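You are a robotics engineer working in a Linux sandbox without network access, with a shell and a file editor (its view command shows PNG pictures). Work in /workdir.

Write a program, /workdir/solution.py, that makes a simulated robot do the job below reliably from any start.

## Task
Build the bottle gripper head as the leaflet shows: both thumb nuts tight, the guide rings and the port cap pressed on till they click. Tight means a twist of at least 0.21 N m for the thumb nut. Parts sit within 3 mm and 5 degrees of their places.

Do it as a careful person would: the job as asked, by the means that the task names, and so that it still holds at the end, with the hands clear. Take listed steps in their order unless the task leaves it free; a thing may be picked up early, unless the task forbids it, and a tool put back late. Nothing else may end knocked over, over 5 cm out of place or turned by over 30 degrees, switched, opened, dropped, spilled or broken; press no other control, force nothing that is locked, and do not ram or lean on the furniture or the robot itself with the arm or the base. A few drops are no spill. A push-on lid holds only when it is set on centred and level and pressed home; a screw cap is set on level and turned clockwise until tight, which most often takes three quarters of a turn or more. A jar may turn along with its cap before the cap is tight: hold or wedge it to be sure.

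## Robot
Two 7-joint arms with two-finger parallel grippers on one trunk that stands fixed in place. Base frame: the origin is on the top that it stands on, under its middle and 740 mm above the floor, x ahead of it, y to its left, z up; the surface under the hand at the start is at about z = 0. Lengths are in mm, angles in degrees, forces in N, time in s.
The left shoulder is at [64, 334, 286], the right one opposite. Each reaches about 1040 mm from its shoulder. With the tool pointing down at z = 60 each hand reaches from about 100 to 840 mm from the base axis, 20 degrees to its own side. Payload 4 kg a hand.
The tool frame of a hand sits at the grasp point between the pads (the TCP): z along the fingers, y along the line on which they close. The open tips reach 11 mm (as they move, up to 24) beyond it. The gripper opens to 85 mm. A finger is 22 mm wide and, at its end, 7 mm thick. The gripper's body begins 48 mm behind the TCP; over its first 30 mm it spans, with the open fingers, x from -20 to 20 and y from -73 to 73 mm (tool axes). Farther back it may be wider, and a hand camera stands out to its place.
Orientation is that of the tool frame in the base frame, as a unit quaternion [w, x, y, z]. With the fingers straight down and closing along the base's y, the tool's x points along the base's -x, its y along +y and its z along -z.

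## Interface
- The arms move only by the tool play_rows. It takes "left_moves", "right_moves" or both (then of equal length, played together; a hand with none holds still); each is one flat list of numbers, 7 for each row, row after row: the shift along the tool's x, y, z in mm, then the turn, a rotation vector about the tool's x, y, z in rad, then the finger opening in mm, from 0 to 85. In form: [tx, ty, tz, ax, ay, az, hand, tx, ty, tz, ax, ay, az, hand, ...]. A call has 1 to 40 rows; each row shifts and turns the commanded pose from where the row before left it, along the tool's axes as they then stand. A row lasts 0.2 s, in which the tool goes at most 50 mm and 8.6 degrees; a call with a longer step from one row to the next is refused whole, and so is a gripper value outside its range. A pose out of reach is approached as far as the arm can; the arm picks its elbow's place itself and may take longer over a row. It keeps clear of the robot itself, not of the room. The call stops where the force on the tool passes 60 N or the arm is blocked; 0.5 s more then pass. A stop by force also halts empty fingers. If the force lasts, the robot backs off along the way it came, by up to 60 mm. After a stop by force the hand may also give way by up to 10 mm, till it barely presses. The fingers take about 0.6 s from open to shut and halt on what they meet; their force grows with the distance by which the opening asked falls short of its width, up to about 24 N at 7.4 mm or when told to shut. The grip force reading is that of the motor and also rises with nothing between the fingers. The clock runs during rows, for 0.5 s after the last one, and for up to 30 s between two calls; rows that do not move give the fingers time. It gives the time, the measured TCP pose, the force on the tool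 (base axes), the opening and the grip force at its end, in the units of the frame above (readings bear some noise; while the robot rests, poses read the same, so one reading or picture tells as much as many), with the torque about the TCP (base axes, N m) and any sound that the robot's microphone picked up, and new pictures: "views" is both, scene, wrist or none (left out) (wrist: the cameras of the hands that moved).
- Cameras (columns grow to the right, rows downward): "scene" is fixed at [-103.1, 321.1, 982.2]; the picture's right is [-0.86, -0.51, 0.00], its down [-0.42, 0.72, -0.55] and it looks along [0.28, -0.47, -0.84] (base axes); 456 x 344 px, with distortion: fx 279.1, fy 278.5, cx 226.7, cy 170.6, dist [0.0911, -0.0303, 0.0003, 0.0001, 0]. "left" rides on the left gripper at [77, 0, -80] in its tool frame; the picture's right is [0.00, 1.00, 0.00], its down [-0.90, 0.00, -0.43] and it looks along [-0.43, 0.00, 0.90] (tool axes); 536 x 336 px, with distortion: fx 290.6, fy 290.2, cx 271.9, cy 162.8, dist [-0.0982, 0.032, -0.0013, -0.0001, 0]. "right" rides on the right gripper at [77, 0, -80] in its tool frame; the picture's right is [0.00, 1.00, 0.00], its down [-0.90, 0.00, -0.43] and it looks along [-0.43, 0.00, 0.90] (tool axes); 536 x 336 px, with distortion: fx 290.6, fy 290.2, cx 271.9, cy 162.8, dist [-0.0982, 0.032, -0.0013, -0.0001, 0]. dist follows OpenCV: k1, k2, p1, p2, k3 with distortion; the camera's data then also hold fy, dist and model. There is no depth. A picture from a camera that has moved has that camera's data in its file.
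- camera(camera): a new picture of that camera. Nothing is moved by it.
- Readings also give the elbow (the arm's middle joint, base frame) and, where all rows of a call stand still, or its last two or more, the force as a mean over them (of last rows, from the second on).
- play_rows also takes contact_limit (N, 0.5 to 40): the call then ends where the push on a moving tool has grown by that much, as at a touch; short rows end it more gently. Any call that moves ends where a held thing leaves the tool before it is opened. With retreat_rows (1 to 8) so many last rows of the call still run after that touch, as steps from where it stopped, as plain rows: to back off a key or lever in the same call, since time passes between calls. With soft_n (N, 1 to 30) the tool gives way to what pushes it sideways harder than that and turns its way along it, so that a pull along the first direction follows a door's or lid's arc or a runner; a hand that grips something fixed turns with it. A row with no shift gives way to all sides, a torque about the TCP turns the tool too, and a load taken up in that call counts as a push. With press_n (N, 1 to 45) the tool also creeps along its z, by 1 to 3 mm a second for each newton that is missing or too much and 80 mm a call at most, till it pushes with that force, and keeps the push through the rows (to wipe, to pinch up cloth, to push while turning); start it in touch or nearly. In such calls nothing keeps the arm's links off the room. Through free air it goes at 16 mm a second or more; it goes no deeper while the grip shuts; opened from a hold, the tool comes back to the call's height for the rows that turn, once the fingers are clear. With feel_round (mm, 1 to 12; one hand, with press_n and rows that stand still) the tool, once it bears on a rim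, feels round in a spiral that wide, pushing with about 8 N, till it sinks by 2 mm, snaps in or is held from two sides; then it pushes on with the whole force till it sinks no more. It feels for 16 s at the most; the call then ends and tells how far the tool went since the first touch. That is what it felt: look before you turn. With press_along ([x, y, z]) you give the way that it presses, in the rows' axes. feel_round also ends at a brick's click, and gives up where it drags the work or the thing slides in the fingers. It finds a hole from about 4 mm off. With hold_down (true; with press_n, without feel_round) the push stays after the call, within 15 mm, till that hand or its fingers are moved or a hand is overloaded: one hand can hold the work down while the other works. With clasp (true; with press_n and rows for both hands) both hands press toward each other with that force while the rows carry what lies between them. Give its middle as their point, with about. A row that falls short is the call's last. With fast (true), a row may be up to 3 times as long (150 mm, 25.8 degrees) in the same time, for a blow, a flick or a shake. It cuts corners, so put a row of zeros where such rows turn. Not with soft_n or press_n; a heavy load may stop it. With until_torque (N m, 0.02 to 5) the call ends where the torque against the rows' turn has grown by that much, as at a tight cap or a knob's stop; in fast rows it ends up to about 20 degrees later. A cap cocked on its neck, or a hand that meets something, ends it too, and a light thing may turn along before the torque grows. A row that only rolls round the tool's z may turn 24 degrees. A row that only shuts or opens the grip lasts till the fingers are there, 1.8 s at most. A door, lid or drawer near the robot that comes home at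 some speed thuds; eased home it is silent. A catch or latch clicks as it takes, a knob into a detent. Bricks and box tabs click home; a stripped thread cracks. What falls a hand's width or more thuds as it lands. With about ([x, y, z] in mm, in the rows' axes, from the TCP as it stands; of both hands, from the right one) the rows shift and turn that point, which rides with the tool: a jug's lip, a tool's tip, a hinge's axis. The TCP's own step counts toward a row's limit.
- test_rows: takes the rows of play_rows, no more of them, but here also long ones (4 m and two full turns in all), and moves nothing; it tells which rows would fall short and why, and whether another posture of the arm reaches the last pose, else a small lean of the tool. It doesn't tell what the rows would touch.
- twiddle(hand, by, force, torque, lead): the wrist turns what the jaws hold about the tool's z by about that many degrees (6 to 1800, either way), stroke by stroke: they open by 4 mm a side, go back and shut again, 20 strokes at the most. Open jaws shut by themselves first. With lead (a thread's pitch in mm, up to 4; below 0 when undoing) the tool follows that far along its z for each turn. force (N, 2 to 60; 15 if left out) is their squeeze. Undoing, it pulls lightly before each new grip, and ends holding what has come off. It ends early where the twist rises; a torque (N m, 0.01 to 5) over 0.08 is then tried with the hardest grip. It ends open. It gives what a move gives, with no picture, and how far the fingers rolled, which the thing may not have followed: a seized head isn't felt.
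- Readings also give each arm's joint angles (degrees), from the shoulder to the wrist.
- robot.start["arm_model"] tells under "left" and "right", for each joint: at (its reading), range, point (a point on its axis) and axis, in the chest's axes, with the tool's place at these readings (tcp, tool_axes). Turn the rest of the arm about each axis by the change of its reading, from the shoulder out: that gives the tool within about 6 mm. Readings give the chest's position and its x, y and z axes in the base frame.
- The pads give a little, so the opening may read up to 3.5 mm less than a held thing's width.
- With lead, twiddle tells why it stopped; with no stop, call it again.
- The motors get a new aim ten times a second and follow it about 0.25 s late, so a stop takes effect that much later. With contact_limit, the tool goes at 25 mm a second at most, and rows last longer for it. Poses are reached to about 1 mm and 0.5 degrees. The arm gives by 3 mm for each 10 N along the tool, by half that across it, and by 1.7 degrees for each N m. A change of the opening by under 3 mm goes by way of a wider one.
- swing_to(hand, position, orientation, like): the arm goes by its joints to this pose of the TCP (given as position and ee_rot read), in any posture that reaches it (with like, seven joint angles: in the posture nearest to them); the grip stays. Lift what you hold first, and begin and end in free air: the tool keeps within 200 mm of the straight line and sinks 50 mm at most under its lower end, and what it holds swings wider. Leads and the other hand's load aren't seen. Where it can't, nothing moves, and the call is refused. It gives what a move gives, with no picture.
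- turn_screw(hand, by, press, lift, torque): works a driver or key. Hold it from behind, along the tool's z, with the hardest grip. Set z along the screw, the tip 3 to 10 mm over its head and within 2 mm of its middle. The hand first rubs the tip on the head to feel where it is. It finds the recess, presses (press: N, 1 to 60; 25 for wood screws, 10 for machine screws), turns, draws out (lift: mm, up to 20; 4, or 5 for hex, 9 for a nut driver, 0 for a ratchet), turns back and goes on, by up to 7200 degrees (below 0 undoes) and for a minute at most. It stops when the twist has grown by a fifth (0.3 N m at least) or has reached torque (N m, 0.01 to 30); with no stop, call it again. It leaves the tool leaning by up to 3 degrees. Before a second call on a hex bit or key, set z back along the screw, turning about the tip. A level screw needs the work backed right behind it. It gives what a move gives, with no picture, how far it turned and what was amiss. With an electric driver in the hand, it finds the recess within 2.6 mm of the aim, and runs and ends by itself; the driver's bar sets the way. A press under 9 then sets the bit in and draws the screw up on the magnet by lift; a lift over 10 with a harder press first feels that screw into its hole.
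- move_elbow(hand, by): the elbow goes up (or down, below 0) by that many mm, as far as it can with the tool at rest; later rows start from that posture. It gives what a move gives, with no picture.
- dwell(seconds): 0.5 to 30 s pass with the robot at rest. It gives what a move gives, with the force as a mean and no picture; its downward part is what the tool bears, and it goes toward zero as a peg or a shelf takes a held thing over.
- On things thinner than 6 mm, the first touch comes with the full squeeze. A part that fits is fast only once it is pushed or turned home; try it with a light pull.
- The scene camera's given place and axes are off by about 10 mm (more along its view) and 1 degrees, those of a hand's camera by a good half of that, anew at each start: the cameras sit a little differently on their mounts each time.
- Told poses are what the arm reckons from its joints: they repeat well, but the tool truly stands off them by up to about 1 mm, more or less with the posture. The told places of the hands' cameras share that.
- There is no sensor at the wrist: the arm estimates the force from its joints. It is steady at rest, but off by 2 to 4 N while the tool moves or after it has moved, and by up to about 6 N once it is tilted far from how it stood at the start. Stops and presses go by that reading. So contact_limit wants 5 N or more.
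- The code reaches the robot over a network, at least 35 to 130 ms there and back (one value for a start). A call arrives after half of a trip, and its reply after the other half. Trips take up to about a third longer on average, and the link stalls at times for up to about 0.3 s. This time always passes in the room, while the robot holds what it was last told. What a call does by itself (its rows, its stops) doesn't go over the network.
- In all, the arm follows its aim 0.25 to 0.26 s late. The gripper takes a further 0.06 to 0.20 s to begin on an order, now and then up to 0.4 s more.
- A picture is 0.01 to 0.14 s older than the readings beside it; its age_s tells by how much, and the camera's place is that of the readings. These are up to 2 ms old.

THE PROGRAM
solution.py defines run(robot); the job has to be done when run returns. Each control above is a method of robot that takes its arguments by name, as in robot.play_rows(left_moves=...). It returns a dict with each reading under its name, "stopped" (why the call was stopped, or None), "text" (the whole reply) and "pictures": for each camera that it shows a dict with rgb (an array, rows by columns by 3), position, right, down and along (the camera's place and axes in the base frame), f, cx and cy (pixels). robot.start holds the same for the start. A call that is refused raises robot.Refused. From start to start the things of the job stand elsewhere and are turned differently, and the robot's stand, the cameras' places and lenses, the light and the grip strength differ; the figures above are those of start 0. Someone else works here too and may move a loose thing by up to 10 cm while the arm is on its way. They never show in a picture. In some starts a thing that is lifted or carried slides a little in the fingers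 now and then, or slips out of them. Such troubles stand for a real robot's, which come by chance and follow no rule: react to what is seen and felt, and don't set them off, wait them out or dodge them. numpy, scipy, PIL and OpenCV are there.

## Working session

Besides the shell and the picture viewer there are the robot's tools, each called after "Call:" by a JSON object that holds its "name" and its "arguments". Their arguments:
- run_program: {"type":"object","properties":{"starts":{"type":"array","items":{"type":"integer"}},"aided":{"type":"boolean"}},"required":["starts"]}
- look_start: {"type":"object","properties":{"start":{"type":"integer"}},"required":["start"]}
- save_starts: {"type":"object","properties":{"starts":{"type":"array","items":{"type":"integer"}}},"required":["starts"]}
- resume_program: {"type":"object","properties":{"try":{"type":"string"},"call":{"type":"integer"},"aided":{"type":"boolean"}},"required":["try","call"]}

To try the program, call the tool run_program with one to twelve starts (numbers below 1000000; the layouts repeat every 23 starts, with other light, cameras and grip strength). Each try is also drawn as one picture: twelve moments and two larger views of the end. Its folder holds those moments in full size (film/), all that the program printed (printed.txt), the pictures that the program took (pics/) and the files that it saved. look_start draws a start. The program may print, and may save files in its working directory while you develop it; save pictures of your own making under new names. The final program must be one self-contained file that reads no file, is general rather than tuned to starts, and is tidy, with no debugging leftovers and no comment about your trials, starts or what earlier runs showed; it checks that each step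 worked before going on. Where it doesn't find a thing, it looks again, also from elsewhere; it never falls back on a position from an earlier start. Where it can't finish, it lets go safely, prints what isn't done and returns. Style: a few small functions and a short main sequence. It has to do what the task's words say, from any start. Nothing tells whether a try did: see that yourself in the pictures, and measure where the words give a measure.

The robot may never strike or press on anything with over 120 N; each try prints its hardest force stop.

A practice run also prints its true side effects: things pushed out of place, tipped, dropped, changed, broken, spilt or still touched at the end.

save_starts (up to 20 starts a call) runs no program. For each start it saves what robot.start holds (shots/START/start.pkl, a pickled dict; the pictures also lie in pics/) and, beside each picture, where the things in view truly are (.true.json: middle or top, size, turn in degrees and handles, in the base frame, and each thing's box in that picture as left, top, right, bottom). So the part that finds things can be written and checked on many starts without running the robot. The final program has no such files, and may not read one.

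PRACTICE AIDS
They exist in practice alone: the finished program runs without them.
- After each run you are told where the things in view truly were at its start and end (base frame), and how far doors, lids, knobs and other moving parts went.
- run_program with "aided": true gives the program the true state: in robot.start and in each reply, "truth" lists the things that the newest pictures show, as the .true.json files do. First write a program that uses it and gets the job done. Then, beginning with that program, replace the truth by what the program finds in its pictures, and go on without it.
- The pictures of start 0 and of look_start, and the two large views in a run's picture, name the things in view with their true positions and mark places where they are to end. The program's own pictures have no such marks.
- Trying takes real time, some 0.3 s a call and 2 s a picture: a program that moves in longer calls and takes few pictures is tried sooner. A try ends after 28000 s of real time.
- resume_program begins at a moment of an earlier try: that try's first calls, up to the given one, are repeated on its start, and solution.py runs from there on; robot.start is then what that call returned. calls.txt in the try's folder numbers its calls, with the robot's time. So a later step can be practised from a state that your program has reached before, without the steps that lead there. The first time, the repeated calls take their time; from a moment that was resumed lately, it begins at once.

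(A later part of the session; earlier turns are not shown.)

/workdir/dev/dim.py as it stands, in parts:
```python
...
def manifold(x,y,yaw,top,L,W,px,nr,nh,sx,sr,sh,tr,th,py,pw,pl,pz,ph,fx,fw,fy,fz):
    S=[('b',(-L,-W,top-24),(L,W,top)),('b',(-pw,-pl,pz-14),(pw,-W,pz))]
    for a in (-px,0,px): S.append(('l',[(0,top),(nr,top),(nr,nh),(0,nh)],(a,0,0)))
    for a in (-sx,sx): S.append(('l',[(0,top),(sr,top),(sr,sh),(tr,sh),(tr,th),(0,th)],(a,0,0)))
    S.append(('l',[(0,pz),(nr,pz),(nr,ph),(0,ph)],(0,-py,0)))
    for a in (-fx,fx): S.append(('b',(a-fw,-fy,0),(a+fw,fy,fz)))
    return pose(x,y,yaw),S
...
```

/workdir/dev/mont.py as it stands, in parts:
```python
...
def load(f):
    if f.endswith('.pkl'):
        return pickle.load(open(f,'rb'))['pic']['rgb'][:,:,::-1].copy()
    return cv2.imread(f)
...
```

Call:
{"name": "run_program", "arguments": {"starts": [0,1,2,4,5,6,7,9,10,11], "aided": true}}

```text
start 0: the program ran to its end; ended at 61 s after 36 calls; force stops 0; side effects: none; picture: runs/007_start0/film.png
truly, at the start (base frame, mm): buffer ring middle [173.0, -122.0, 4.0], turned -61.0 degrees; gripper bell middle [343.0, 217.0, 35.0], turned 120.0 degrees; rubber liner middle [321.0, -248.0, 26.0], turned -112.0 degrees; buffer ring middle [313.0, 92.0, 4.0], turned 6.0 degrees; gripper bell middle [65.0, 225.0, 35.0], turned 95.0 degrees; rubber liner middle [291.0, -495.0, 26.0], turned -10.0 degrees; buffer ring middle [231.0, 23.0, 4.0], turned -177.0 degrees; gripper bell middle [138.0, -18.0, 35.0], turned 40.0 degrees; rubber liner middle [219.0, -454.0, 26.0], turned 164.0 degrees; clamp plate middle [396.0, -27.0, 15.0], turned -90.0 degrees; guide ring middle [267.0, -574.0, 10.0], turned 57.0 degrees; guide ring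 middle [334.0, -398.0, 10.0], turned 3.0 degrees; guide ring middle [28.0, -511.0, 10.0], turned 109.0 degrees; thumb nut middle [104.0, -238.0, 14.0], turned 46.0 degrees; thumb nut middle [298.0, -648.0, 14.0], turned 166.0 degrees; safety goggles middle [580.0, -750.0, 37.0], turned -75.0 degrees
truly, at the end (base frame, mm): buffer ring middle [173.0, -122.0, 4.0], turned -61.0 degrees; gripper bell middle [343.0, 217.0, 35.0], turned 120.0 degrees; rubber liner middle [321.0, -248.0, 26.0], turned -112.0 degrees; buffer ring middle [313.0, 92.0, 4.0], turned 6.0 degrees; gripper bell middle [65.0, 225.0, 35.0], turned 95.0 degrees; rubber liner middle [291.0, -495.0, 26.0], turned -10.0 degrees; buffer ring middle [231.0, 23.0, 4.0], turned -177.0 degrees; gripper bell middle [138.0, -18.0, 35.0], turned 40.0 degrees; rubber liner middle [219.0, -454.0, 26.0], turned 164.0 degrees; clamp plate middle [396.0, -27.0, 15.0], turned -90.0 degrees; guide ring middle [267.0, -574.0, 10.0], turned 57.0 degrees; guide ring middle [334.0, -398.0, 10.0], turned 3.0 degrees; guide ring middle [28.0, -511.0, 10.0], turned 109.0 degrees; thumb nut middle [104.0, -238.0, 14.0], turned 46.0 degrees; thumb nut middle [298.0, -648.0, 14.0], turned 166.0 degrees; leaflet middle [594.0, -215.0, 133.0], turned -92.0 degrees
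real 68.60279870033264

start 1: the program ran to its end; ended at 57 s after 36 calls; force stops 0; side effects: none; picture: runs/007_start1/film.png
truly, at the start (base frame, mm): buffer ring middle [11.0, 143.0, 4.0], turned -76.0 degrees; gripper bell middle [175.0, 398.0, 35.0], turned -120.0 degrees; rubber liner middle [351.0, -102.0, 26.0], turned 60.0 degrees; buffer ring middle [168.0, 255.0, 4.0], turned 65.0 degrees; gripper bell middle [265.0, 418.0, 35.0], turned 95.0 degrees; rubber liner middle [456.0, -261.0, 26.0], turned 157.0 degrees; buffer ring middle [310.0, 569.0, 4.0], turned 140.0 degrees; gripper bell middle [132.0, 507.0, 35.0], turned -93.0 degrees; rubber liner middle [213.0, -193.0, 26.0], turned -65.0 degrees; clamp plate middle [344.0, 159.0, 17.0], turned -89.0 degrees; guide ring middle [20.0, -157.0, 10.0], turned 68.0 degrees; guide ring middle [323.0, -181.0, 10.0], turned 71.0 degrees; guide ring middle [343.0, -439.0, 10.0], turned 4.0 degrees; thumb nut middle [93.0, -50.0, 14.0], turned -88.0 degrees; thumb nut middle [113.0, -131.0, 14.0], turned -74.0 degrees; port cap middle [410.0, -155.0, 12.0], turned 101.0 degrees
truly, at the end (base frame, mm): buffer ring middle [11.0, 143.0, 4.0], turned -76.0 degrees; gripper bell middle [175.0, 398.0, 35.0], turned -120.0 degrees; rubber liner middle [351.0, -102.0, 26.0], turned 60.0 degrees; buffer ring middle [168.0, 255.0, 4.0], turned 65.0 degrees; gripper bell middle [265.0, 418.0, 35.0], turned 95.0 degrees; rubber liner middle [456.0, -261.0, 26.0], turned 157.0 degrees; buffer ring middle [310.0, 569.0, 4.0], turned 140.0 degrees; gripper bell middle [132.0, 507.0, 35.0], turned -93.0 degrees; rubber liner middle [213.0, -193.0, 26.0], turned -65.0 degrees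; clamp plate middle [344.0, 159.0, 17.0], turned -89.0 degrees; guide ring middle [20.0, -157.0, 10.0], turned 68.0 degrees; guide ring middle [343.0, -439.0, 10.0], turned 4.0 degrees; thumb nut middle [93.0, -50.0, 14.0], turned -88.0 degrees; thumb nut middle [113.0, -131.0, 14.0], turned -74.0 degrees; leaflet middle [526.0, 128.0, 133.0], turned -98.0 degrees
real 74.89538836479187

start 2: the program ran to its end; ended at 59 s after 36 calls; force stops 0; side effects: none; picture: runs/007_start2/film.png
truly, at the start (base frame, mm): buffer ring middle [216.0, 30.0, 4.0], turned 50.0 degrees; gripper bell middle [42.0, -97.0, 35.0], turned -102.0 degrees; rubber liner middle [180.0, -772.0, 26.0], turned -39.0 degrees; buffer ring middle [122.0, 144.0, 4.0], turned -20.0 degrees; gripper bell middle [130.0, 53.0, 35.0], turned -70.0 degrees; rubber liner middle [197.0, -382.0, 26.0], turned -91.0 degrees; buffer ring middle [150.0, -104.0, 4.0], turned -27.0 degrees; gripper bell middle [389.0, 44.0, 35.0], turned 84.0 degrees; rubber liner middle [351.0, -672.0, 26.0], turned -35.0 degrees; clamp plate middle [350.0, -179.0, 11.0], turned -100.0 degrees; guide ring middle [136.0, -224.0, 10.0], turned 142.0 degrees; guide ring middle [15.0, -659.0, 10.0], turned -3.0 degrees; guide ring middle [119.0, -692.0, 10.0], turned 170.0 degrees; thumb nut middle [381.0, -381.0, 14.0], turned -10.0 degrees; port cap middle [428.0, -512.0, 12.0], turned -141.0 degrees; leaflet middle [538.0, -212.0, 133.0], turned -88.0 degrees
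truly, at the end (base frame, mm): buffer ring middle [216.0, 30.0, 4.0], turned 50.0 degrees; gripper bell middle [42.0, -97.0, 35.0], turned -102.0 degrees; rubber liner middle [180.0, -772.0, 26.0], turned -39.0 degrees; buffer ring middle [122.0, 144.0, 4.0], turned -20.0 degrees; gripper bell middle [130.0, 53.0, 35.0], turned -70.0 degrees; rubber liner middle [197.0, -382.0, 26.0], turned -91.0 degrees; buffer ring middle [150.0, -104.0, 4.0], turned -27.0 degrees; gripper bell middle [389.0, 44.0, 35.0], turned 84.0 degrees; clamp plate middle [350.0, -179.0, 11.0], turned -100.0 degrees; guide ring middle [136.0, -224.0, 10.0], turned 142.0 degrees; guide ring middle [15.0, -659.0, 10.0], turned -3.0 degrees; guide ring middle [119.0, -692.0, 10.0], turned 170.0 degrees; thumb nut middle [381.0, -381.0, 14.0], turned -10.0 degrees; port cap middle [428.0, -512.0, 12.0], turned -141.0 degrees; leaflet middle [538.0, -212.0, 133.0], turned -88.0 degrees
real 70.53445959091187

start 4: the program ran to its end; ended at 59 s after 36 calls; force stops 0; side effects: none; picture: runs/007_start4/film.png
truly, at the start (base frame, mm): buffer ring middle [329.0, 718.0, 4.0], turned -7.0 degrees; gripper bell middle [68.0, 530.0, 35.0], turned 123.0 degrees; rubber liner middle [311.0, -107.0, 26.0], turned 52.0 degrees; buffer ring middle [16.0, 621.0, 4.0], turned -129.0 degrees; gripper bell middle [390.0, 517.0, 35.0], turned -100.0 degrees; rubber liner middle [434.0, -14.0, 26.0], turned 48.0 degrees; buffer ring middle [210.0, 480.0, 4.0], turned 64.0 degrees; gripper bell middle [463.0, 621.0, 35.0], turned -25.0 degrees; rubber liner middle [365.0, -314.0, 26.0], turned 41.0 degrees; clamp plate middle [352.0, 285.0, 15.0], turned -102.0 degrees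; guide ring middle [429.0, -205.0, 10.0], turned 178.0 degrees; guide ring middle [185.0, -307.0, 10.0], turned 118.0 degrees; thumb nut middle [372.0, 84.0, 14.0], turned 117.0 degrees; port cap middle [236.0, -99.0, 12.0], turned 87.0 degrees; dust mask middle [580.0, 720.0, 32.0], turned -96.0 degrees; leaflet middle [592.0, 226.0, 133.0], turned -93.0 degrees
truly, at the end (base frame, mm): buffer ring middle [329.0, 718.0, 4.0], turned -7.0 degrees; gripper bell middle [68.0, 530.0, 35.0], turned 123.0 degrees; buffer ring middle [16.0, 621.0, 4.0], turned -129.0 degrees; gripper bell middle [390.0, 517.0, 35.0], turned -100.0 degrees; rubber liner middle [434.0, -14.0, 26.0], turned 48.0 degrees; buffer ring middle [210.0, 480.0, 4.0], turned 64.0 degrees; gripper bell middle [463.0, 621.0, 35.0], turned -25.0 degrees; rubber liner middle [365.0, -314.0, 26.0], turned 41.0 degrees; clamp plate middle [352.0, 285.0, 15.0], turned -102.0 degrees; guide ring middle [150.0, 83.0, 10.0], turned 134.0 degrees; guide ring middle [185.0, -307.0, 10.0], turned 118.0 degrees; thumb nut middle [135.0, 209.0, 14.0], turned 166.0 degrees; port cap middle [236.0, -99.0, 12.0], turned 87.0 degrees
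real 70.71536540985107

start 5: the program ran to its end; ended at 59 s after 36 calls; force stops 0; side effects: none; picture: runs/007_start5/film.png
truly, at the start (base frame, mm): buffer ring middle [214.0, 464.0, 4.0], turned -81.0 degrees; gripper bell middle [-5.0, 426.0, 35.0], turned -56.0 degrees; rubber liner middle [323.0, -119.0, 26.0], turned 161.0 degrees; buffer ring middle [302.0, 603.0, 4.0], turned -7.0 degrees; gripper bell middle [380.0, 592.0, 35.0], turned -172.0 degrees; rubber liner middle [56.0, -193.0, 26.0], turned 42.0 degrees; buffer ring middle [188.0, 597.0, 4.0], turned 41.0 degrees; gripper bell middle [290.0, 769.0, 35.0], turned -156.0 degrees; rubber liner middle [216.0, -86.0, 26.0], turned -28.0 degrees; clamp plate middle [340.0, 380.0, 17.0], turned -90.0 degrees; guide ring middle [353.0, 99.0, 10.0], turned 8.0 degrees; guide ring middle [263.0, -238.0, 10.0], turned -170.0 degrees; guide ring middle [41.0, 183.0, 10.0], turned -49.0 degrees; thumb nut middle [297.0, 1.0, 14.0], turned 160.0 degrees; thumb nut middle [45.0, -106.0, 14.0], turned 38.0 degrees; port cap middle [251.0, -151.0, 12.0], turned -16.0 degrees
truly, at the end (base frame, mm): buffer ring middle [214.0, 464.0, 4.0], turned -81.0 degrees; gripper bell middle [-5.0, 426.0, 35.0], turned -56.0 degrees; rubber liner middle [323.0, -119.0, 26.0], turned 161.0 degrees; buffer ring middle [302.0, 603.0, 4.0], turned -7.0 degrees; gripper bell middle [380.0, 592.0, 35.0], turned -172.0 degrees; rubber liner middle [56.0, -193.0, 26.0], turned 42.0 degrees; buffer ring middle [188.0, 597.0, 4.0], turned 41.0 degrees; rubber liner middle [216.0, -86.0, 26.0], turned -28.0 degrees; clamp plate middle [340.0, 380.0, 17.0], turned -90.0 degrees; guide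 ring middle [353.0, 99.0, 10.0], turned 8.0 degrees; guide ring middle [263.0, -238.0, 10.0], turned -170.0 degrees; guide ring middle [41.0, 183.0, 10.0], turned -49.0 degrees; thumb nut middle [297.0, 1.0, 14.0], turned 160.0 degrees; thumb nut middle [45.0, -106.0, 14.0], turned 38.0 degrees; port cap middle [251.0, -151.0, 12.0], turned -16.0 degrees
real 67.98334884643555

start 6: the program ran to its end; ended at 58 s after 36 calls; force stops 0; side effects: none; picture: runs/007_start6/film.png
truly, at the start (base frame, mm): rubber liner middle [160.0, -427.0, 26.0], turned 118.0 degrees; buffer ring middle [374.0, 185.0, 4.0], turned 0.0 degrees; gripper bell middle [331.0, 100.0, 35.0], turned 112.0 degrees; rubber liner middle [274.0, -798.0, 26.0], turned 80.0 degrees; buffer ring middle [178.0, 21.0, 4.0], turned -85.0 degrees; gripper bell middle [221.0, 93.0, 35.0], turned -88.0 degrees; rubber liner middle [430.0, -623.0, 26.0], turned 41.0 degrees; clamp plate middle [418.0, -160.0, 16.0], turned -94.0 degrees; guide ring middle [193.0, -535.0, 10.0], turned -174.0 degrees; guide ring middle [40.0, -652.0, 10.0], turned 57.0 degrees; guide ring middle [234.0, -682.0, 10.0], turned 177.0 degrees; thumb nut middle [230.0, -600.0, 14.0], turned 133.0 degrees; thumb nut middle [400.0, -493.0, 14.0], turned -19.0 degrees; port cap middle [320.0, -335.0, 12.0], turned 124.0 degrees; safety goggles middle [580.0, -850.0, 37.0], turned -75.0 degrees; dust mask middle [580.0, 220.0, 32.0], turned -96.0 degrees
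truly, at the end (base frame, mm): gripper bell middle [270.0, -9.0, 35.0], turned 73.0 degrees; rubber liner middle [160.0, -427.0, 26.0], turned 118.0 degrees; buffer ring middle [374.0, 185.0, 4.0], turned 0.0 degrees; gripper bell middle [331.0, 100.0, 35.0], turned 112.0 degrees; rubber liner middle [274.0, -798.0, 26.0], turned 80.0 degrees; buffer ring middle [178.0, 21.0, 4.0], turned -85.0 degrees; gripper bell middle [221.0, 93.0, 35.0], turned -88.0 degrees; rubber liner middle [430.0, -623.0, 26.0], turned 41.0 degrees; clamp plate middle [418.0, -160.0, 16.0], turned -94.0 degrees; guide ring middle [193.0, -535.0, 10.0], turned -174.0 degrees; guide ring middle [40.0, -652.0, 10.0], turned 57.0 degrees; guide ring middle [234.0, -682.0, 10.0], turned 177.0 degrees; thumb nut middle [230.0, -600.0, 14.0], turned 133.0 degrees; thumb nut middle [400.0, -493.0, 14.0], turned -19.0 degrees; port cap middle [320.0, -335.0, 12.0], turned 124.0 degrees
real 69.3970775604248

start 7: the program ran to its end; ended at 54 s after 36 calls; force stops 0; side effects: none; picture: runs/007_start7/film.png
truly, at the start (base frame, mm): buffer ring middle [569.0, 132.0, 4.0], turned 122.0 degrees; gripper bell middle [294.0, 138.0, 35.0], turned -6.0 degrees; rubber liner middle [412.0, 150.0, 26.0], turned -58.0 degrees; buffer ring middle [722.0, 16.0, 4.0], turned 44.0 degrees; gripper bell middle [608.0, 274.0, 35.0], turned -87.0 degrees; rubber liner middle [222.0, 191.0, 26.0], turned 96.0 degrees; buffer ring middle [883.0, 22.0, 4.0], turned -140.0 degrees; gripper bell middle [757.0, 99.0, 35.0], turned 96.0 degrees; rubber liner middle [-95.0, -55.0, 26.0], turned 59.0 degrees; clamp plate middle [443.0, -102.0, 15.0], turned 179.0 degrees; guide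 ring middle [190.0, 83.0, 10.0], turned 13.0 degrees; guide ring middle [306.0, 268.0, 10.0], turned 18.0 degrees; guide ring middle [123.0, 255.0, 10.0], turned -180.0 degrees; thumb nut middle [406.0, -10.0, 14.0], turned -1.0 degrees; thumb nut middle [178.0, -135.0, 14.0], turned 123.0 degrees; port cap middle [97.0, -129.0, 12.0], turned 4.0 degrees
truly, at the end (base frame, mm): buffer ring middle [569.0, 132.0, 4.0], turned 122.0 degrees; gripper bell middle [294.0, 138.0, 35.0], turned -6.0 degrees; rubber liner middle [412.0, 150.0, 26.0], turned -58.0 degrees; buffer ring middle [722.0, 16.0, 4.0], turned 44.0 degrees; gripper bell middle [608.0, 274.0, 35.0], turned -87.0 degrees; rubber liner middle [222.0, 191.0, 26.0], turned 96.0 degrees; buffer ring middle [883.0, 22.0, 4.0], turned -140.0 degrees; gripper bell middle [757.0, 99.0, 35.0], turned 96.0 degrees; rubber liner middle [-95.0, -55.0, 26.0], turned 59.0 degrees; clamp plate middle [443.0, -102.0, 15.0], turned 179.0 degrees; guide ring middle [190.0, 83.0, 10.0], turned 13.0 degrees; guide ring middle [306.0, 268.0, 10.0], turned 18.0 degrees; guide ring middle [123.0, 255.0, 10.0], turned -180.0 degrees; thumb nut middle [406.0, -10.0, 14.0], turned -1.0 degrees; thumb nut middle [178.0, -135.0, 14.0], turned 123.0 degrees; port cap middle [97.0, -129.0, 12.0], turned 4.0 degrees
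real 72.13184595108032

start 9: the program ran to its end; ended at 57 s after 36 calls; force stops 0; side effects: none; picture: runs/007_start9/film.png
truly, at the start (base frame, mm): buffer ring middle [155.0, 134.0, 4.0], turned 0.0 degrees; gripper bell middle [355.0, 654.0, 35.0], turned -23.0 degrees; rubber liner middle [379.0, -50.0, 26.0], turned 30.0 degrees; gripper bell middle [113.0, 686.0, 35.0], turned -3.0 degrees; rubber liner middle [304.0, -157.0, 26.0], turned -5.0 degrees; buffer ring middle [272.0, 475.0, 4.0], turned -115.0 degrees; gripper bell middle [167.0, 455.0, 35.0], turned 67.0 degrees; rubber liner middle [425.0, -256.0, 26.0], turned 43.0 degrees; clamp plate middle [374.0, 347.0, 17.0], turned -90.0 degrees; guide ring middle [200.0, 245.0, 10.0], turned 114.0 degrees; guide ring middle [44.0, -144.0, 10.0], turned 36.0 degrees; thumb nut middle [441.0, 58.0, 14.0], turned 151.0 degrees; thumb nut middle [269.0, -59.0, 14.0], turned -152.0 degrees; port cap middle [312.0, 192.0, 12.0], turned 160.0 degrees; leaflet middle [585.0, 189.0, 133.0], turned -92.0 degrees; dust mask middle [580.0, 720.0, 32.0], turned -96.0 degrees
truly, at the end (base frame, mm): buffer ring middle [155.0, 134.0, 4.0], turned 0.0 degrees; gripper bell middle [355.0, 654.0, 35.0], turned -23.0 degrees; rubber liner middle [379.0, -50.0, 26.0], turned 30.0 degrees; buffer ring middle [196.0, 552.0, 4.0], turned -50.0 degrees; gripper bell middle [113.0, 686.0, 35.0], turned -3.0 degrees; rubber liner middle [304.0, -157.0, 26.0], turned -5.0 degrees; buffer ring middle [272.0, 475.0, 4.0], turned -115.0 degrees; gripper bell middle [167.0, 455.0, 35.0], turned 67.0 degrees; rubber liner middle [425.0, -256.0, 26.0], turned 43.0 degrees; clamp plate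 middle [374.0, 347.0, 17.0], turned -90.0 degrees; guide ring middle [200.0, 245.0, 10.0], turned 114.0 degrees; guide ring middle [167.0, -313.0, 10.0], turned 95.0 degrees; guide ring middle [44.0, -144.0, 10.0], turned 36.0 degrees; thumb nut middle [441.0, 58.0, 14.0], turned 151.0 degrees; thumb nut middle [269.0, -59.0, 14.0], turned -152.0 degrees; port cap middle [312.0, 192.0, 12.0], turned 160.0 degrees
real 68.6869421005249

start 10: the program ran to its end; ended at 57 s after 36 calls; force stops 0; side effects: none; picture: runs/007_start10/film.png
truly, at the start (base frame, mm): buffer ring middle [166.0, 329.0, 4.0], turned 172.0 degrees; rubber liner middle [169.0, -393.0, 26.0], turned 94.0 degrees; buffer ring middle [129.0, 18.0, 4.0], turned -172.0 degrees; gripper bell middle [289.0, 143.0, 35.0], turned 94.0 degrees; rubber liner middle [190.0, -480.0, 26.0], turned -57.0 degrees; buffer ring middle [444.0, 267.0, 4.0], turned -3.0 degrees; gripper bell middle [321.0, 360.0, 35.0], turned -21.0 degrees; rubber liner middle [329.0, -296.0, 26.0], turned 87.0 degrees; clamp plate middle [390.0, 24.0, 17.0], turned -90.0 degrees; guide ring middle [135.0, -216.0, 10.0], turned 121.0 degrees; guide ring middle [318.0, -414.0, 10.0], turned 174.0 degrees; guide ring middle [232.0, -606.0, 10.0], turned 148.0 degrees; thumb nut middle [235.0, -303.0, 14.0], turned -65.0 degrees; thumb nut middle [201.0, -53.0, 14.0], turned -170.0 degrees; port cap middle [317.0, -47.0, 12.0], turned 114.0 degrees; leaflet middle [563.0, -190.0, 133.0], turned -83.0 degrees
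truly, at the end (base frame, mm): buffer ring middle [166.0, 329.0, 4.0], turned 172.0 degrees; gripper bell middle [138.0, 206.0, 35.0], turned 178.0 degrees; rubber liner middle [169.0, -393.0, 26.0], turned 94.0 degrees; buffer ring middle [129.0, 18.0, 4.0], turned -172.0 degrees; gripper bell middle [289.0, 143.0, 35.0], turned 94.0 degrees; rubber liner middle [190.0, -480.0, 26.0], turned -57.0 degrees; buffer ring middle [444.0, 267.0, 4.0], turned -3.0 degrees; gripper bell middle [321.0, 360.0, 35.0], turned -21.0 degrees; rubber liner middle [329.0, -296.0, 26.0], turned 87.0 degrees; clamp plate middle [390.0, 24.0, 17.0], turned -90.0 degrees; guide ring middle [135.0, -216.0, 10.0], turned 121.0 degrees; guide ring middle [318.0, -414.0, 10.0], turned 174.0 degrees; guide ring middle [232.0, -606.0, 10.0], turned 148.0 degrees; thumb nut middle [235.0, -303.0, 14.0], turned -65.0 degrees; thumb nut middle [201.0, -53.0, 14.0], turned -170.0 degrees; leaflet middle [563.0, -190.0, 133.0], turned -83.0 degrees
real 74.6795711517334

start 11: the program ran to its end; ended at 55 s after 36 calls; force stops 0; side effects: none; picture: runs/007_start11/film.png
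truly, at the start (base frame, mm): buffer ring middle [121.0, 186.0, 4.0], turned -5.0 degrees; rubber liner middle [132.0, 14.0, 26.0], turned -140.0 degrees; gripper bell middle [298.0, 414.0, 35.0], turned 19.0 degrees; rubber liner middle [322.0, -524.0, 26.0], turned 75.0 degrees; buffer ring middle [287.0, 327.0, 4.0], turned 148.0 degrees; gripper bell middle [156.0, 293.0, 35.0], turned -151.0 degrees; rubber liner middle [389.0, -421.0, 26.0], turned -34.0 degrees; clamp plate middle [308.0, 20.0, 12.0], turned -97.0 degrees; guide ring middle [320.0, -236.0, 10.0], turned -155.0 degrees; guide ring middle [67.0, -125.0, 10.0], turned 83.0 degrees; guide ring middle [145.0, -528.0, 10.0], turned 91.0 degrees; thumb nut middle [225.0, -336.0, 14.0], turned 141.0 degrees; thumb nut middle [404.0, -282.0, 14.0], turned 89.0 degrees; port cap middle [173.0, -302.0, 12.0], turned 149.0 degrees; leaflet middle [524.0, -15.0, 133.0], turned -88.0 degrees; safety goggles middle [530.0, -600.0, 37.0], turned -75.0 degrees
truly, at the end (base frame, mm): buffer ring middle [121.0, 186.0, 4.0], turned -5.0 degrees; gripper bell middle [120.0, 482.0, 35.0], turned 180.0 degrees; rubber liner middle [132.0, 14.0, 26.0], turned -140.0 degrees; gripper bell middle [298.0, 414.0, 35.0], turned 19.0 degrees; rubber liner middle [322.0, -524.0, 26.0], turned 75.0 degrees; buffer ring middle [287.0, 327.0, 4.0], turned 148.0 degrees; gripper bell middle [156.0, 293.0, 35.0], turned -151.0 degrees; rubber liner middle [389.0, -421.0, 26.0], turned -34.0 degrees; clamp plate middle [308.0, 20.0, 12.0], turned -97.0 degrees; guide ring middle [320.0, -236.0, 10.0], turned -155.0 degrees; guide ring middle [67.0, -125.0, 10.0], turned 83.0 degrees; guide ring middle [145.0, -528.0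, 10.0], turned 91.0 degrees; thumb nut middle [225.0, -336.0, 14.0], turned 141.0 degrees; thumb nut middle [404.0, -282.0, 14.0], turned 89.0 degrees; port cap middle [173.0, -302.0, 12.0], turned 149.0 degrees; leaflet middle [524.0, -15.0, 133.0], turned -88.0 degrees
real 72.39380645751953
```

Call:
{"name": "run_program", "arguments": {"starts": [12,13,14,15,16,17,19,20,21,22], "aided": true}}

```text
start 12: the program ran to its end; ended at 54 s after 36 calls; force stops 0; side effects: none; picture: runs/008_start12/film.png
truly, at the start (base frame, mm): buffer ring middle [296.0, 214.0, 4.0], turned 27.0 degrees; rubber liner middle [9.0, -450.0, 26.0], turned -84.0 degrees; buffer ring middle [146.0, 35.0, 4.0], turned -13.0 degrees; gripper bell middle [184.0, 301.0, 35.0], turned 88.0 degrees; rubber liner middle [52.0, -234.0, 26.0], turned 156.0 degrees; buffer ring middle [432.0, 271.0, 4.0], turned -123.0 degrees; gripper bell middle [167.0, 410.0, 35.0], turned 65.0 degrees; rubber liner middle [450.0, -431.0, 26.0], turned -8.0 degrees; clamp plate middle [429.0, 1.0, 12.0], turned -94.0 degrees; guide ring middle [177.0, -431.0, 10.0], turned 124.0 degrees; guide ring middle [377.0, -351.0, 10.0], turned 21.0 degrees; guide ring middle [309.0, -469.0, 10.0], turned -9.0 degrees; thumb nut middle [435.0, -261.0, 14.0], turned -81.0 degrees; thumb nut middle [511.0, -432.0, 14.0], turned -150.0 degrees; port cap middle [172.0, -291.0, 12.0], turned -159.0 degrees; leaflet middle [592.0, -31.0, 133.0], turned -92.0 degrees
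truly, at the end (base frame, mm): buffer ring middle [296.0, 214.0, 4.0], turned 27.0 degrees; rubber liner middle [9.0, -450.0, 26.0], turned -84.0 degrees; buffer ring middle [146.0, 35.0, 4.0], turned -13.0 degrees; gripper bell middle [184.0, 301.0, 35.0], turned 88.0 degrees; rubber liner middle [52.0, -234.0, 26.0], turned 156.0 degrees; buffer ring middle [432.0, 271.0, 4.0], turned -123.0 degrees; gripper bell middle [167.0, 410.0, 35.0], turned 65.0 degrees; rubber liner middle [450.0, -431.0, 26.0], turned -8.0 degrees; clamp plate middle [429.0, 1.0, 12.0], turned -94.0 degrees; guide ring middle [177.0, -431.0, 10.0], turned 124.0 degrees; guide ring middle [377.0, -351.0, 10.0], turned 21.0 degrees; guide ring middle [309.0, -469.0, 10.0], turned -9.0 degrees; thumb nut middle [435.0, -261.0, 14.0], turned -81.0 degrees; thumb nut middle [511.0, -432.0, 14.0], turned -150.0 degrees; port cap middle [172.0, -291.0, 12.0], turned -159.0 degrees; leaflet middle [592.0, -31.0, 133.0], turned -92.0 degrees
real 63.410884618759155

start 13: the program ran to its end; ended at 58 s after 36 calls; force stops 0; side effects: none; picture: runs/008_start13/film.png
truly, at the start (base frame, mm): buffer ring middle [-1.0, 159.0, 4.0], turned -135.0 degrees; gripper bell middle [166.0, 392.0, 35.0], turned 14.0 degrees; rubber liner middle [487.0, -130.0, 26.0], turned 74.0 degrees; buffer ring middle [360.0, 468.0, 4.0], turned 122.0 degrees; gripper bell middle [166.0, 497.0, 35.0], turned 0.0 degrees; buffer ring middle [456.0, 399.0, 4.0], turned 165.0 degrees; gripper bell middle [480.0, 501.0, 35.0], turned 97.0 degrees; rubber liner middle [195.0, -313.0, 26.0], turned 164.0 degrees; clamp plate middle [352.0, 245.0, 12.0], turned -103.0 degrees; guide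 ring middle [399.0, -13.0, 10.0], turned -160.0 degrees; guide ring middle [336.0, -322.0, 10.0], turned 16.0 degrees; guide ring middle [282.0, -121.0, 10.0], turned 35.0 degrees; thumb nut middle [250.0, 305.0, 14.0], turned 172.0 degrees; thumb nut middle [206.0, 60.0, 14.0], turned -2.0 degrees; port cap middle [376.0, -166.0, 12.0], turned -129.0 degrees; dust mask middle [580.0, 620.0, 32.0], turned -96.0 degrees
truly, at the end (base frame, mm): buffer ring middle [-1.0, 159.0, 4.0], turned -135.0 degrees; gripper bell middle [166.0, 392.0, 35.0], turned 14.0 degrees; rubber liner middle [487.0, -130.0, 26.0], turned 74.0 degrees; buffer ring middle [360.0, 468.0, 4.0], turned 122.0 degrees; gripper bell middle [166.0, 497.0, 35.0], turned 0.0 degrees; buffer ring middle [456.0, 399.0, 4.0], turned 165.0 degrees; gripper bell middle [480.0, 501.0, 35.0], turned 97.0 degrees; rubber liner middle [195.0, -313.0, 26.0], turned 164.0 degrees; clamp plate middle [352.0, 245.0, 12.0], turned -103.0 degrees; guide ring middle [399.0, -13.0, 10.0], turned -160.0 degrees; guide ring middle [336.0, -322.0, 10.0], turned 16.0 degrees; guide ring middle [282.0, -121.0, 10.0], turned 35.0 degrees; thumb nut middle [250.0, 305.0, 14.0], turned 172.0 degrees; thumb nut middle [206.0, 60.0, 14.0], turned -2.0 degrees; port cap middle [376.0, -166.0, 12.0], turned -129.0 degrees; leaflet middle [593.0, 131.0, 133.0], turned -86.0 degrees
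real 73.16606116294861

start 14: the program ran to its end; ended at 60 s after 36 calls; force stops 0; side effects: none; picture: runs/008_start14/film.png
truly, at the start (base frame, mm): buffer ring middle [95.0, 57.0, 4.0], turned -152.0 degrees; gripper bell middle [259.0, 81.0, 35.0], turned -92.0 degrees; buffer ring middle [320.0, -5.0, 4.0], turned -84.0 degrees; gripper bell middle [139.0, -20.0, 35.0], turned 21.0 degrees; rubber liner middle [216.0, -359.0, 26.0], turned 1.0 degrees; buffer ring middle [180.0, 135.0, 4.0], turned -148.0 degrees; gripper bell middle [59.0, 190.0, 35.0], turned 118.0 degrees; rubber liner middle [233.0, -643.0, 26.0], turned 102.0 degrees; clamp plate middle [426.0, -47.0, 15.0], turned -98.0 degrees; guide ring middle [135.0, -456.0, 10.0], turned -66.0 degrees; guide ring middle [262.0, -455.0, 10.0], turned -49.0 degrees; guide ring middle [151.0, -578.0, 10.0], turned 72.0 degrees; thumb nut middle [451.0, -438.0, 14.0], turned 98.0 degrees; thumb nut middle [435.0, -495.0, 14.0], turned -19.0 degrees; port cap middle [259.0, -525.0, 12.0], turned -172.0 degrees; leaflet middle [600.0, -248.0, 133.0], turned -92.0 degrees
truly, at the end (base frame, mm): buffer ring middle [95.0, 57.0, 4.0], turned -152.0 degrees; gripper bell middle [259.0, 81.0, 35.0], turned -92.0 degrees; buffer ring middle [320.0, -5.0, 4.0], turned -84.0 degrees; gripper bell middle [139.0, -20.0, 35.0], turned 21.0 degrees; rubber liner middle [216.0, -359.0, 26.0], turned 1.0 degrees; buffer ring middle [180.0, 135.0, 4.0], turned -148.0 degrees; gripper bell middle [59.0, 190.0, 35.0], turned 118.0 degrees; rubber liner middle [233.0, -643.0, 26.0], turned 102.0 degrees; clamp plate middle [426.0, -47.0, 15.0], turned -98.0 degrees; guide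 ring middle [135.0, -456.0, 10.0], turned -66.0 degrees; guide ring middle [262.0, -455.0, 10.0], turned -49.0 degrees; guide ring middle [151.0, -578.0, 10.0], turned 72.0 degrees; thumb nut middle [451.0, -438.0, 14.0], turned 98.0 degrees; thumb nut middle [435.0, -495.0, 14.0], turned -19.0 degrees; port cap middle [259.0, -525.0, 12.0], turned -172.0 degrees; leaflet middle [600.0, -248.0, 133.0], turned -92.0 degrees
real 73.48312854766846

start 15: the program ran to its end; ended at 58 s after 36 calls; force stops 0; side effects: none; picture: runs/008_start15/film.png
truly, at the start (base frame, mm): buffer ring middle [413.0, 226.0, 4.0], turned 171.0 degrees; gripper bell middle [109.0, -91.0, 35.0], turned -55.0 degrees; rubber liner middle [452.0, -589.0, 26.0], turned 19.0 degrees; buffer ring middle [309.0, 36.0, 4.0], turned 12.0 degrees; gripper bell middle [262.0, 116.0, 35.0], turned -165.0 degrees; rubber liner middle [213.0, -455.0, 26.0], turned 37.0 degrees; buffer ring middle [56.0, 229.0, 4.0], turned -135.0 degrees; gripper bell middle [113.0, 91.0, 35.0], turned -2.0 degrees; rubber liner middle [420.0, -414.0, 26.0], turned -97.0 degrees; clamp plate middle [371.0, -117.0, 16.0], turned -97.0 degrees; guide ring middle [226.0, -534.0, 10.0], turned -174.0 degrees; guide ring middle [292.0, -445.0, 10.0], turned 167.0 degrees; thumb nut middle [399.0, -355.0, 14.0], turned -31.0 degrees; thumb nut middle [171.0, -280.0, 14.0], turned 168.0 degrees; port cap middle [189.0, -386.0, 12.0], turned 41.0 degrees; leaflet middle [579.0, -200.0, 133.0], turned -90.0 degrees
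truly, at the end (base frame, mm): buffer ring middle [413.0, 226.0, 4.0], turned 171.0 degrees; gripper bell middle [109.0, -91.0, 35.0], turned -55.0 degrees; rubber liner middle [452.0, -589.0, 26.0], turned 19.0 degrees; buffer ring middle [309.0, 36.0, 4.0], turned 12.0 degrees; gripper bell middle [262.0, 116.0, 35.0], turned -165.0 degrees; rubber liner middle [213.0, -455.0, 26.0], turned 37.0 degrees; buffer ring middle [56.0, 229.0, 4.0], turned -135.0 degrees; gripper bell middle [113.0, 91.0, 35.0], turned -2.0 degrees; rubber liner middle [420.0, -414.0, 26.0], turned -97.0 degrees; clamp plate middle [371.0, -117.0, 16.0], turned -97.0 degrees; guide ring middle [226.0, -534.0, 10.0], turned -174.0 degrees; guide ring middle [292.0, -445.0, 10.0], turned 167.0 degrees; thumb nut middle [399.0, -355.0, 14.0], turned -31.0 degrees; thumb nut middle [171.0, -280.0, 14.0], turned 168.0 degrees; port cap middle [189.0, -386.0, 12.0], turned 41.0 degrees; leaflet middle [579.0, -200.0, 133.0], turned -90.0 degrees
real 69.5546452999115

start 16: the program ran to its end; ended at 60 s after 36 calls; force stops 0; side effects: none; picture: runs/008_start16/film.png
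truly, at the start (base frame, mm): buffer ring middle [505.0, -29.0, 4.0], turned -125.0 degrees; gripper bell middle [411.0, 85.0, 35.0], turned -178.0 degrees; rubber liner middle [333.0, -646.0, 26.0], turned 127.0 degrees; buffer ring middle [165.0, -37.0, 4.0], turned -165.0 degrees; gripper bell middle [277.0, 34.0, 35.0], turned -94.0 degrees; rubber liner middle [217.0, -759.0, 26.0], turned -24.0 degrees; gripper bell middle [188.0, 210.0, 35.0], turned -130.0 degrees; rubber liner middle [490.0, -668.0, 26.0], turned -172.0 degrees; clamp plate middle [385.0, -166.0, 17.0], turned -88.0 degrees; guide ring middle [64.0, -434.0, 10.0], turned 83.0 degrees; guide ring middle [321.0, -514.0, 10.0], turned -150.0 degrees; guide ring middle [100.0, -701.0, 10.0], turned 79.0 degrees; thumb nut middle [167.0, -687.0, 14.0], turned -75.0 degrees; port cap middle [405.0, -597.0, 12.0], turned 108.0 degrees; leaflet middle [560.0, -321.0, 133.0], turned -97.0 degrees; dust mask middle [580.0, 220.0, 32.0], turned -96.0 degrees
truly, at the end (base frame, mm): buffer ring middle [505.0, -29.0, 4.0], turned -125.0 degrees; gripper bell middle [411.0, 85.0, 35.0], turned -178.0 degrees; rubber liner middle [333.0, -646.0, 26.0], turned 127.0 degrees; buffer ring middle [165.0, -37.0, 4.0], turned -165.0 degrees; gripper bell middle [277.0, 34.0, 35.0], turned -94.0 degrees; rubber liner middle [217.0, -759.0, 26.0], turned -24.0 degrees; gripper bell middle [188.0, 210.0, 35.0], turned -130.0 degrees; rubber liner middle [490.0, -668.0, 26.0], turned -172.0 degrees; clamp plate middle [385.0, -166.0, 17.0], turned -88.0 degrees; guide ring middle [64.0, -434.0, 10.0], turned 83.0 degrees; guide ring middle [321.0, -514.0, 10.0], turned -150.0 degrees; guide ring middle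 [100.0, -701.0, 10.0], turned 79.0 degrees; thumb nut middle [167.0, -687.0, 14.0], turned -75.0 degrees; port cap middle [405.0, -597.0, 12.0], turned 108.0 degrees
real 68.94315242767334

start 17: the program ran to its end; ended at 55 s after 36 calls; force stops 0; side effects: none; picture: runs/008_start17/film.png
truly, at the start (base frame, mm): buffer ring middle [233.0, 518.0, 4.0], turned -46.0 degrees; gripper bell middle [252.0, 319.0, 35.0], turned 60.0 degrees; rubber liner middle [424.0, -224.0, 26.0], turned -39.0 degrees; buffer ring middle [458.0, 489.0, 4.0], turned -106.0 degrees; gripper bell middle [150.0, 425.0, 35.0], turned -150.0 degrees; rubber liner middle [381.0, -158.0, 26.0], turned 84.0 degrees; buffer ring middle [186.0, 245.0, 4.0], turned 7.0 degrees; gripper bell middle [163.0, 154.0, 35.0], turned -53.0 degrees; rubber liner middle [216.0, -66.0, 26.0], turned -45.0 degrees; clamp plate middle [386.0, 120.0, 17.0], turned -93.0 degrees; guide ring middle [106.0, -205.0, 10.0], turned -104.0 degrees; guide ring middle [264.0, -478.0, 10.0], turned -16.0 degrees; thumb nut middle [332.0, -250.0, 14.0], turned -132.0 degrees; thumb nut middle [109.0, -72.0, 14.0], turned -153.0 degrees; port cap middle [354.0, -331.0, 12.0], turned 123.0 degrees; leaflet middle [573.0, 67.0, 133.0], turned -96.0 degrees
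truly, at the end (base frame, mm): buffer ring middle [233.0, 518.0, 4.0], turned -46.0 degrees; gripper bell middle [252.0, 319.0, 35.0], turned 60.0 degrees; rubber liner middle [424.0, -224.0, 26.0], turned -39.0 degrees; buffer ring middle [458.0, 489.0, 4.0], turned -106.0 degrees; gripper bell middle [150.0, 425.0, 35.0], turned -150.0 degrees; rubber liner middle [381.0, -158.0, 26.0], turned 84.0 degrees; buffer ring middle [186.0, 245.0, 4.0], turned 7.0 degrees; gripper bell middle [163.0, 154.0, 35.0], turned -53.0 degrees; rubber liner middle [216.0, -66.0, 26.0], turned -45.0 degrees; clamp plate middle [386.0, 120.0, 17.0], turned -93.0 degrees; guide ring middle [106.0, -205.0, 10.0], turned -104.0 degrees; thumb nut middle [332.0, -250.0, 14.0], turned -132.0 degrees; thumb nut middle [109.0, -72.0, 14.0], turned -153.0 degrees; port cap middle [354.0, -331.0, 12.0], turned 123.0 degrees; leaflet middle [573.0, 67.0, 133.0], turned -96.0 degrees
real 66.548086643219

start 19: the program ran to its end; ended at 59 s after 36 calls; force stops 0; side effects: none; picture: runs/008_start19/film.png
truly, at the start (base frame, mm): buffer ring middle [326.0, 360.0, 4.0], turned -42.0 degrees; gripper bell middle [139.0, 412.0, 35.0], turned 42.0 degrees; rubber liner middle [387.0, -65.0, 26.0], turned -17.0 degrees; buffer ring middle [240.0, 588.0, 4.0], turned 1.0 degrees; gripper bell middle [273.0, 470.0, 35.0], turned -121.0 degrees; rubber liner middle [271.0, -82.0, 26.0], turned 86.0 degrees; buffer ring middle [471.0, 473.0, 4.0], turned 91.0 degrees; gripper bell middle [363.0, 652.0, 35.0], turned -22.0 degrees; rubber liner middle [187.0, -165.0, 26.0], turned -10.0 degrees; clamp plate middle [390.0, 330.0, 17.0], turned -90.0 degrees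; guide ring middle [103.0, 57.0, 10.0], turned -37.0 degrees; guide ring middle [285.0, -191.0, 10.0], turned -34.0 degrees; guide ring middle [105.0, -218.0, 10.0], turned 134.0 degrees; thumb nut middle [305.0, -3.0, 14.0], turned -45.0 degrees; thumb nut middle [185.0, 154.0, 14.0], turned 105.0 degrees; port cap middle [393.0, 4.0, 12.0], turned -72.0 degrees
truly, at the end (base frame, mm): buffer ring middle [326.0, 360.0, 4.0], turned -42.0 degrees; gripper bell middle [139.0, 412.0, 35.0], turned 42.0 degrees; rubber liner middle [387.0, -65.0, 26.0], turned -17.0 degrees; buffer ring middle [240.0, 588.0, 4.0], turned 1.0 degrees; gripper bell middle [273.0, 470.0, 35.0], turned -121.0 degrees; rubber liner middle [271.0, -82.0, 26.0], turned 86.0 degrees; buffer ring middle [471.0, 473.0, 4.0], turned 91.0 degrees; gripper bell middle [363.0, 652.0, 35.0], turned -22.0 degrees; rubber liner middle [187.0, -165.0, 26.0], turned -10.0 degrees; clamp plate middle [390.0, 330.0, 17.0], turned -90.0 degrees; guide ring middle [103.0, 57.0, 10.0], turned -37.0 degrees; guide ring middle [285.0, -191.0, 10.0], turned -34.0 degrees; guide ring middle [105.0, -218.0, 10.0], turned 134.0 degrees; thumb nut middle [305.0, -3.0, 14.0], turned -45.0 degrees; thumb nut middle [185.0, 154.0, 14.0], turned 105.0 degrees; port cap middle [393.0, 4.0, 12.0], turned -72.0 degrees
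real 73.71565961837769

start 20: the program ran to its end; ended at 60 s after 36 calls; force stops 0; side effects: none; picture: runs/008_start20/film.png
truly, at the start (base frame, mm): buffer ring middle [175.0, 596.0, 4.0], turned 43.0 degrees; gripper bell middle [68.0, 466.0, 35.0], turned -126.0 degrees; rubber liner middle [167.0, -328.0, 26.0], turned -45.0 degrees; buffer ring middle [279.0, 264.0, 4.0], turned 63.0 degrees; gripper bell middle [170.0, 315.0, 35.0], turned -102.0 degrees; rubber liner middle [347.0, -77.0, 26.0], turned 111.0 degrees; buffer ring middle [414.0, 381.0, 4.0], turned -7.0 degrees; gripper bell middle [306.0, 448.0, 35.0], turned 105.0 degrees; rubber liner middle [250.0, -234.0, 26.0], turned 70.0 degrees; clamp plate middle [359.0, 135.0, 14.0], turned -89.0 degrees; guide ring middle [380.0, -206.0, 10.0], turned -116.0 degrees; guide ring middle [130.0, -97.0, 10.0], turned 57.0 degrees; guide ring middle [374.0, -462.0, 10.0], turned -127.0 degrees; thumb nut middle [47.0, -185.0, 14.0], turned 65.0 degrees; thumb nut middle [87.0, 41.0, 14.0], turned 148.0 degrees; port cap middle [315.0, -147.0, 12.0], turned -101.0 degrees
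truly, at the end (base frame, mm): buffer ring middle [175.0, 596.0, 4.0], turned 43.0 degrees; gripper bell middle [68.0, 466.0, 35.0], turned -126.0 degrees; rubber liner middle [167.0, -328.0, 26.0], turned -45.0 degrees; buffer ring middle [279.0, 264.0, 4.0], turned 63.0 degrees; gripper bell middle [170.0, 315.0, 35.0], turned -102.0 degrees; rubber liner middle [347.0, -77.0, 26.0], turned 111.0 degrees; buffer ring middle [414.0, 381.0, 4.0], turned -7.0 degrees; gripper bell middle [306.0, 448.0, 35.0], turned 105.0 degrees; rubber liner middle [250.0, -234.0, 26.0], turned 70.0 degrees; clamp plate middle [359.0, 135.0, 14.0], turned -89.0 degrees; guide ring middle [380.0, -206.0, 10.0], turned -116.0 degrees; guide ring middle [130.0, -97.0, 10.0], turned 57.0 degrees; guide ring middle [374.0, -462.0, 10.0], turned -127.0 degrees; thumb nut middle [47.0, -185.0, 14.0], turned 65.0 degrees; thumb nut middle [87.0, 41.0, 14.0], turned 148.0 degrees; port cap middle [315.0, -147.0, 12.0], turned -101.0 degrees
real 73.74632167816162

start 21: the program ran to its end; ended at 59 s after 36 calls; force stops 0; side effects: none; picture: runs/008_start21/film.png
truly, at the start (base frame, mm): buffer ring middle [176.0, 356.0, 4.0], turned -22.0 degrees; gripper bell middle [186.0, 443.0, 35.0], turned -85.0 degrees; rubber liner middle [379.0, -204.0, 26.0], turned -145.0 degrees; buffer ring middle [180.0, 647.0, 4.0], turned 169.0 degrees; gripper bell middle [389.0, 666.0, 35.0], turned 106.0 degrees; rubber liner middle [176.0, 148.0, 26.0], turned -172.0 degrees; buffer ring middle [383.0, 526.0, 4.0], turned -131.0 degrees; gripper bell middle [281.0, 568.0, 35.0], turned -112.0 degrees; rubber liner middle [211.0, -3.0, 26.0], turned 70.0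 degrees; clamp plate middle [390.0, 330.0, 17.0], turned -90.0 degrees; guide ring middle [336.0, -10.0, 10.0], turned -63.0 degrees; guide ring middle [392.0, -125.0, 10.0], turned -27.0 degrees; guide ring middle [124.0, -154.0, 10.0], turned -29.0 degrees; thumb nut middle [415.0, 54.0, 14.0], turned -130.0 degrees; thumb nut middle [304.0, -89.0, 14.0], turned 138.0 degrees; port cap middle [308.0, -233.0, 12.0], turned 57.0 degrees
truly, at the end (base frame, mm): buffer ring middle [176.0, 356.0, 4.0], turned -22.0 degrees; gripper bell middle [186.0, 443.0, 35.0], turned -85.0 degrees; rubber liner middle [379.0, -204.0, 26.0], turned -145.0 degrees; buffer ring middle [180.0, 647.0, 4.0], turned 169.0 degrees; gripper bell middle [389.0, 666.0, 35.0], turned 106.0 degrees; rubber liner middle [176.0, 148.0, 26.0], turned -172.0 degrees; buffer ring middle [383.0, 526.0, 4.0], turned -131.0 degrees; gripper bell middle [281.0, 568.0, 35.0], turned -112.0 degrees; rubber liner middle [211.0, -3.0, 26.0], turned 70.0 degrees; clamp plate middle [390.0, 330.0, 17.0], turned -90.0 degrees; guide ring middle [336.0, -10.0, 10.0], turned -63.0 degrees; guide ring middle [392.0, -125.0, 10.0], turned -27.0 degrees; thumb nut middle [415.0, 54.0, 14.0], turned -130.0 degrees; thumb nut middle [304.0, -89.0, 14.0], turned 138.0 degrees
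real 69.15976476669312

start 22: the program ran to its end; ended at 58 s after 36 calls; force stops 0; side effects: none; picture: runs/008_start22/film.png
truly, at the start (base frame, mm): buffer ring middle [314.0, 387.0, 4.0], turned -7.0 degrees; gripper bell middle [58.0, -110.0, 35.0], turned 6.0 degrees; rubber liner middle [120.0, -527.0, 26.0], turned 151.0 degrees; buffer ring middle [284.0, 75.0, 4.0], turned -103.0 degrees; gripper bell middle [107.0, 221.0, 35.0], turned -80.0 degrees; buffer ring middle [182.0, 352.0, 4.0], turned -156.0 degrees; gripper bell middle [64.0, 96.0, 35.0], turned -75.0 degrees; rubber liner middle [-13.0, -169.0, 26.0], turned -115.0 degrees; clamp plate middle [292.0, 53.0, 17.0], turned -92.0 degrees; guide ring middle [-65.0, -356.0, 10.0], turned -114.0 degrees; guide ring middle [342.0, -412.0, 10.0], turned -164.0 degrees; guide ring middle [266.0, -519.0, 10.0], turned 81.0 degrees; thumb nut middle [303.0, -306.0, 14.0], turned -87.0 degrees; thumb nut middle [224.0, -306.0, 14.0], turned -133.0 degrees; port cap middle [252.0, -153.0, 12.0], turned -3.0 degrees; leaflet middle [485.0, -48.0, 133.0], turned -84.0 degrees
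truly, at the end (base frame, mm): buffer ring middle [314.0, 387.0, 4.0], turned -7.0 degrees; gripper bell middle [58.0, -110.0, 35.0], turned 6.0 degrees; rubber liner middle [120.0, -527.0, 26.0], turned 151.0 degrees; buffer ring middle [284.0, 75.0, 4.0], turned -103.0 degrees; gripper bell middle [107.0, 221.0, 35.0], turned -80.0 degrees; buffer ring middle [182.0, 352.0, 4.0], turned -156.0 degrees; gripper bell middle [64.0, 96.0, 35.0], turned -75.0 degrees; rubber liner middle [-13.0, -169.0, 26.0], turned -115.0 degrees; clamp plate middle [292.0, 53.0, 17.0], turned -92.0 degrees; guide ring middle [-65.0, -356.0, 10.0], turned -114.0 degrees; guide ring middle [342.0, -412.0, 10.0], turned -164.0 degrees; guide ring middle [266.0, -519.0, 10.0], turned 81.0 degrees; thumb nut middle [303.0, -306.0, 14.0], turned -87.0 degrees; thumb nut middle [224.0, -306.0, 14.0], turned -133.0 degrees; port cap middle [252.0, -153.0, 12.0], turned -3.0 degrees; leaflet middle [485.0, -48.0, 133.0], turned -84.0 degrees
real 63.513086795806885
```

```bash
cd /workdir
python3 - <<'EOF'
import glob,pickle,json
T={}
for s in range(23):
    seen=[]
    lists=[pickle.load(open(f,'rb'))['truth'] for f in glob.glob(f'runs/00[678]_start{s}/s[lr]*.pkl')]
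    lists+=[json.load(open(f))['things'] for k in (s,s+23) for f in glob.glob(f'shots/{k}/pics/000_scene.true.json')]
    for l in lists:
        for t in l or []:
            if not any(u['name']==t['name'] and abs(u['centre'][0]-t['centre'][0])+abs(u['centre'][1]-t['centre'][1])<8 for u in seen): seen.append(t)
    T[s]=seen
    print(s,sum(t['name'] not in('leaflet','safety goggles','dust mask') for t in seen),end='; ')
json.dump(T,open('dev/truth.json','w'))
EOF
```

```text
0 16; 1 16; 2 17; 3 16; 4 16; 5 16; 6 17; 7 16; 8 16; 9 16; 10 16; 11 16; 12 16; 13 16; 14 16; 15 16; 16 18; 17 16; 18 16; 19 16; 20 16; 21 16; 22 16; 
```

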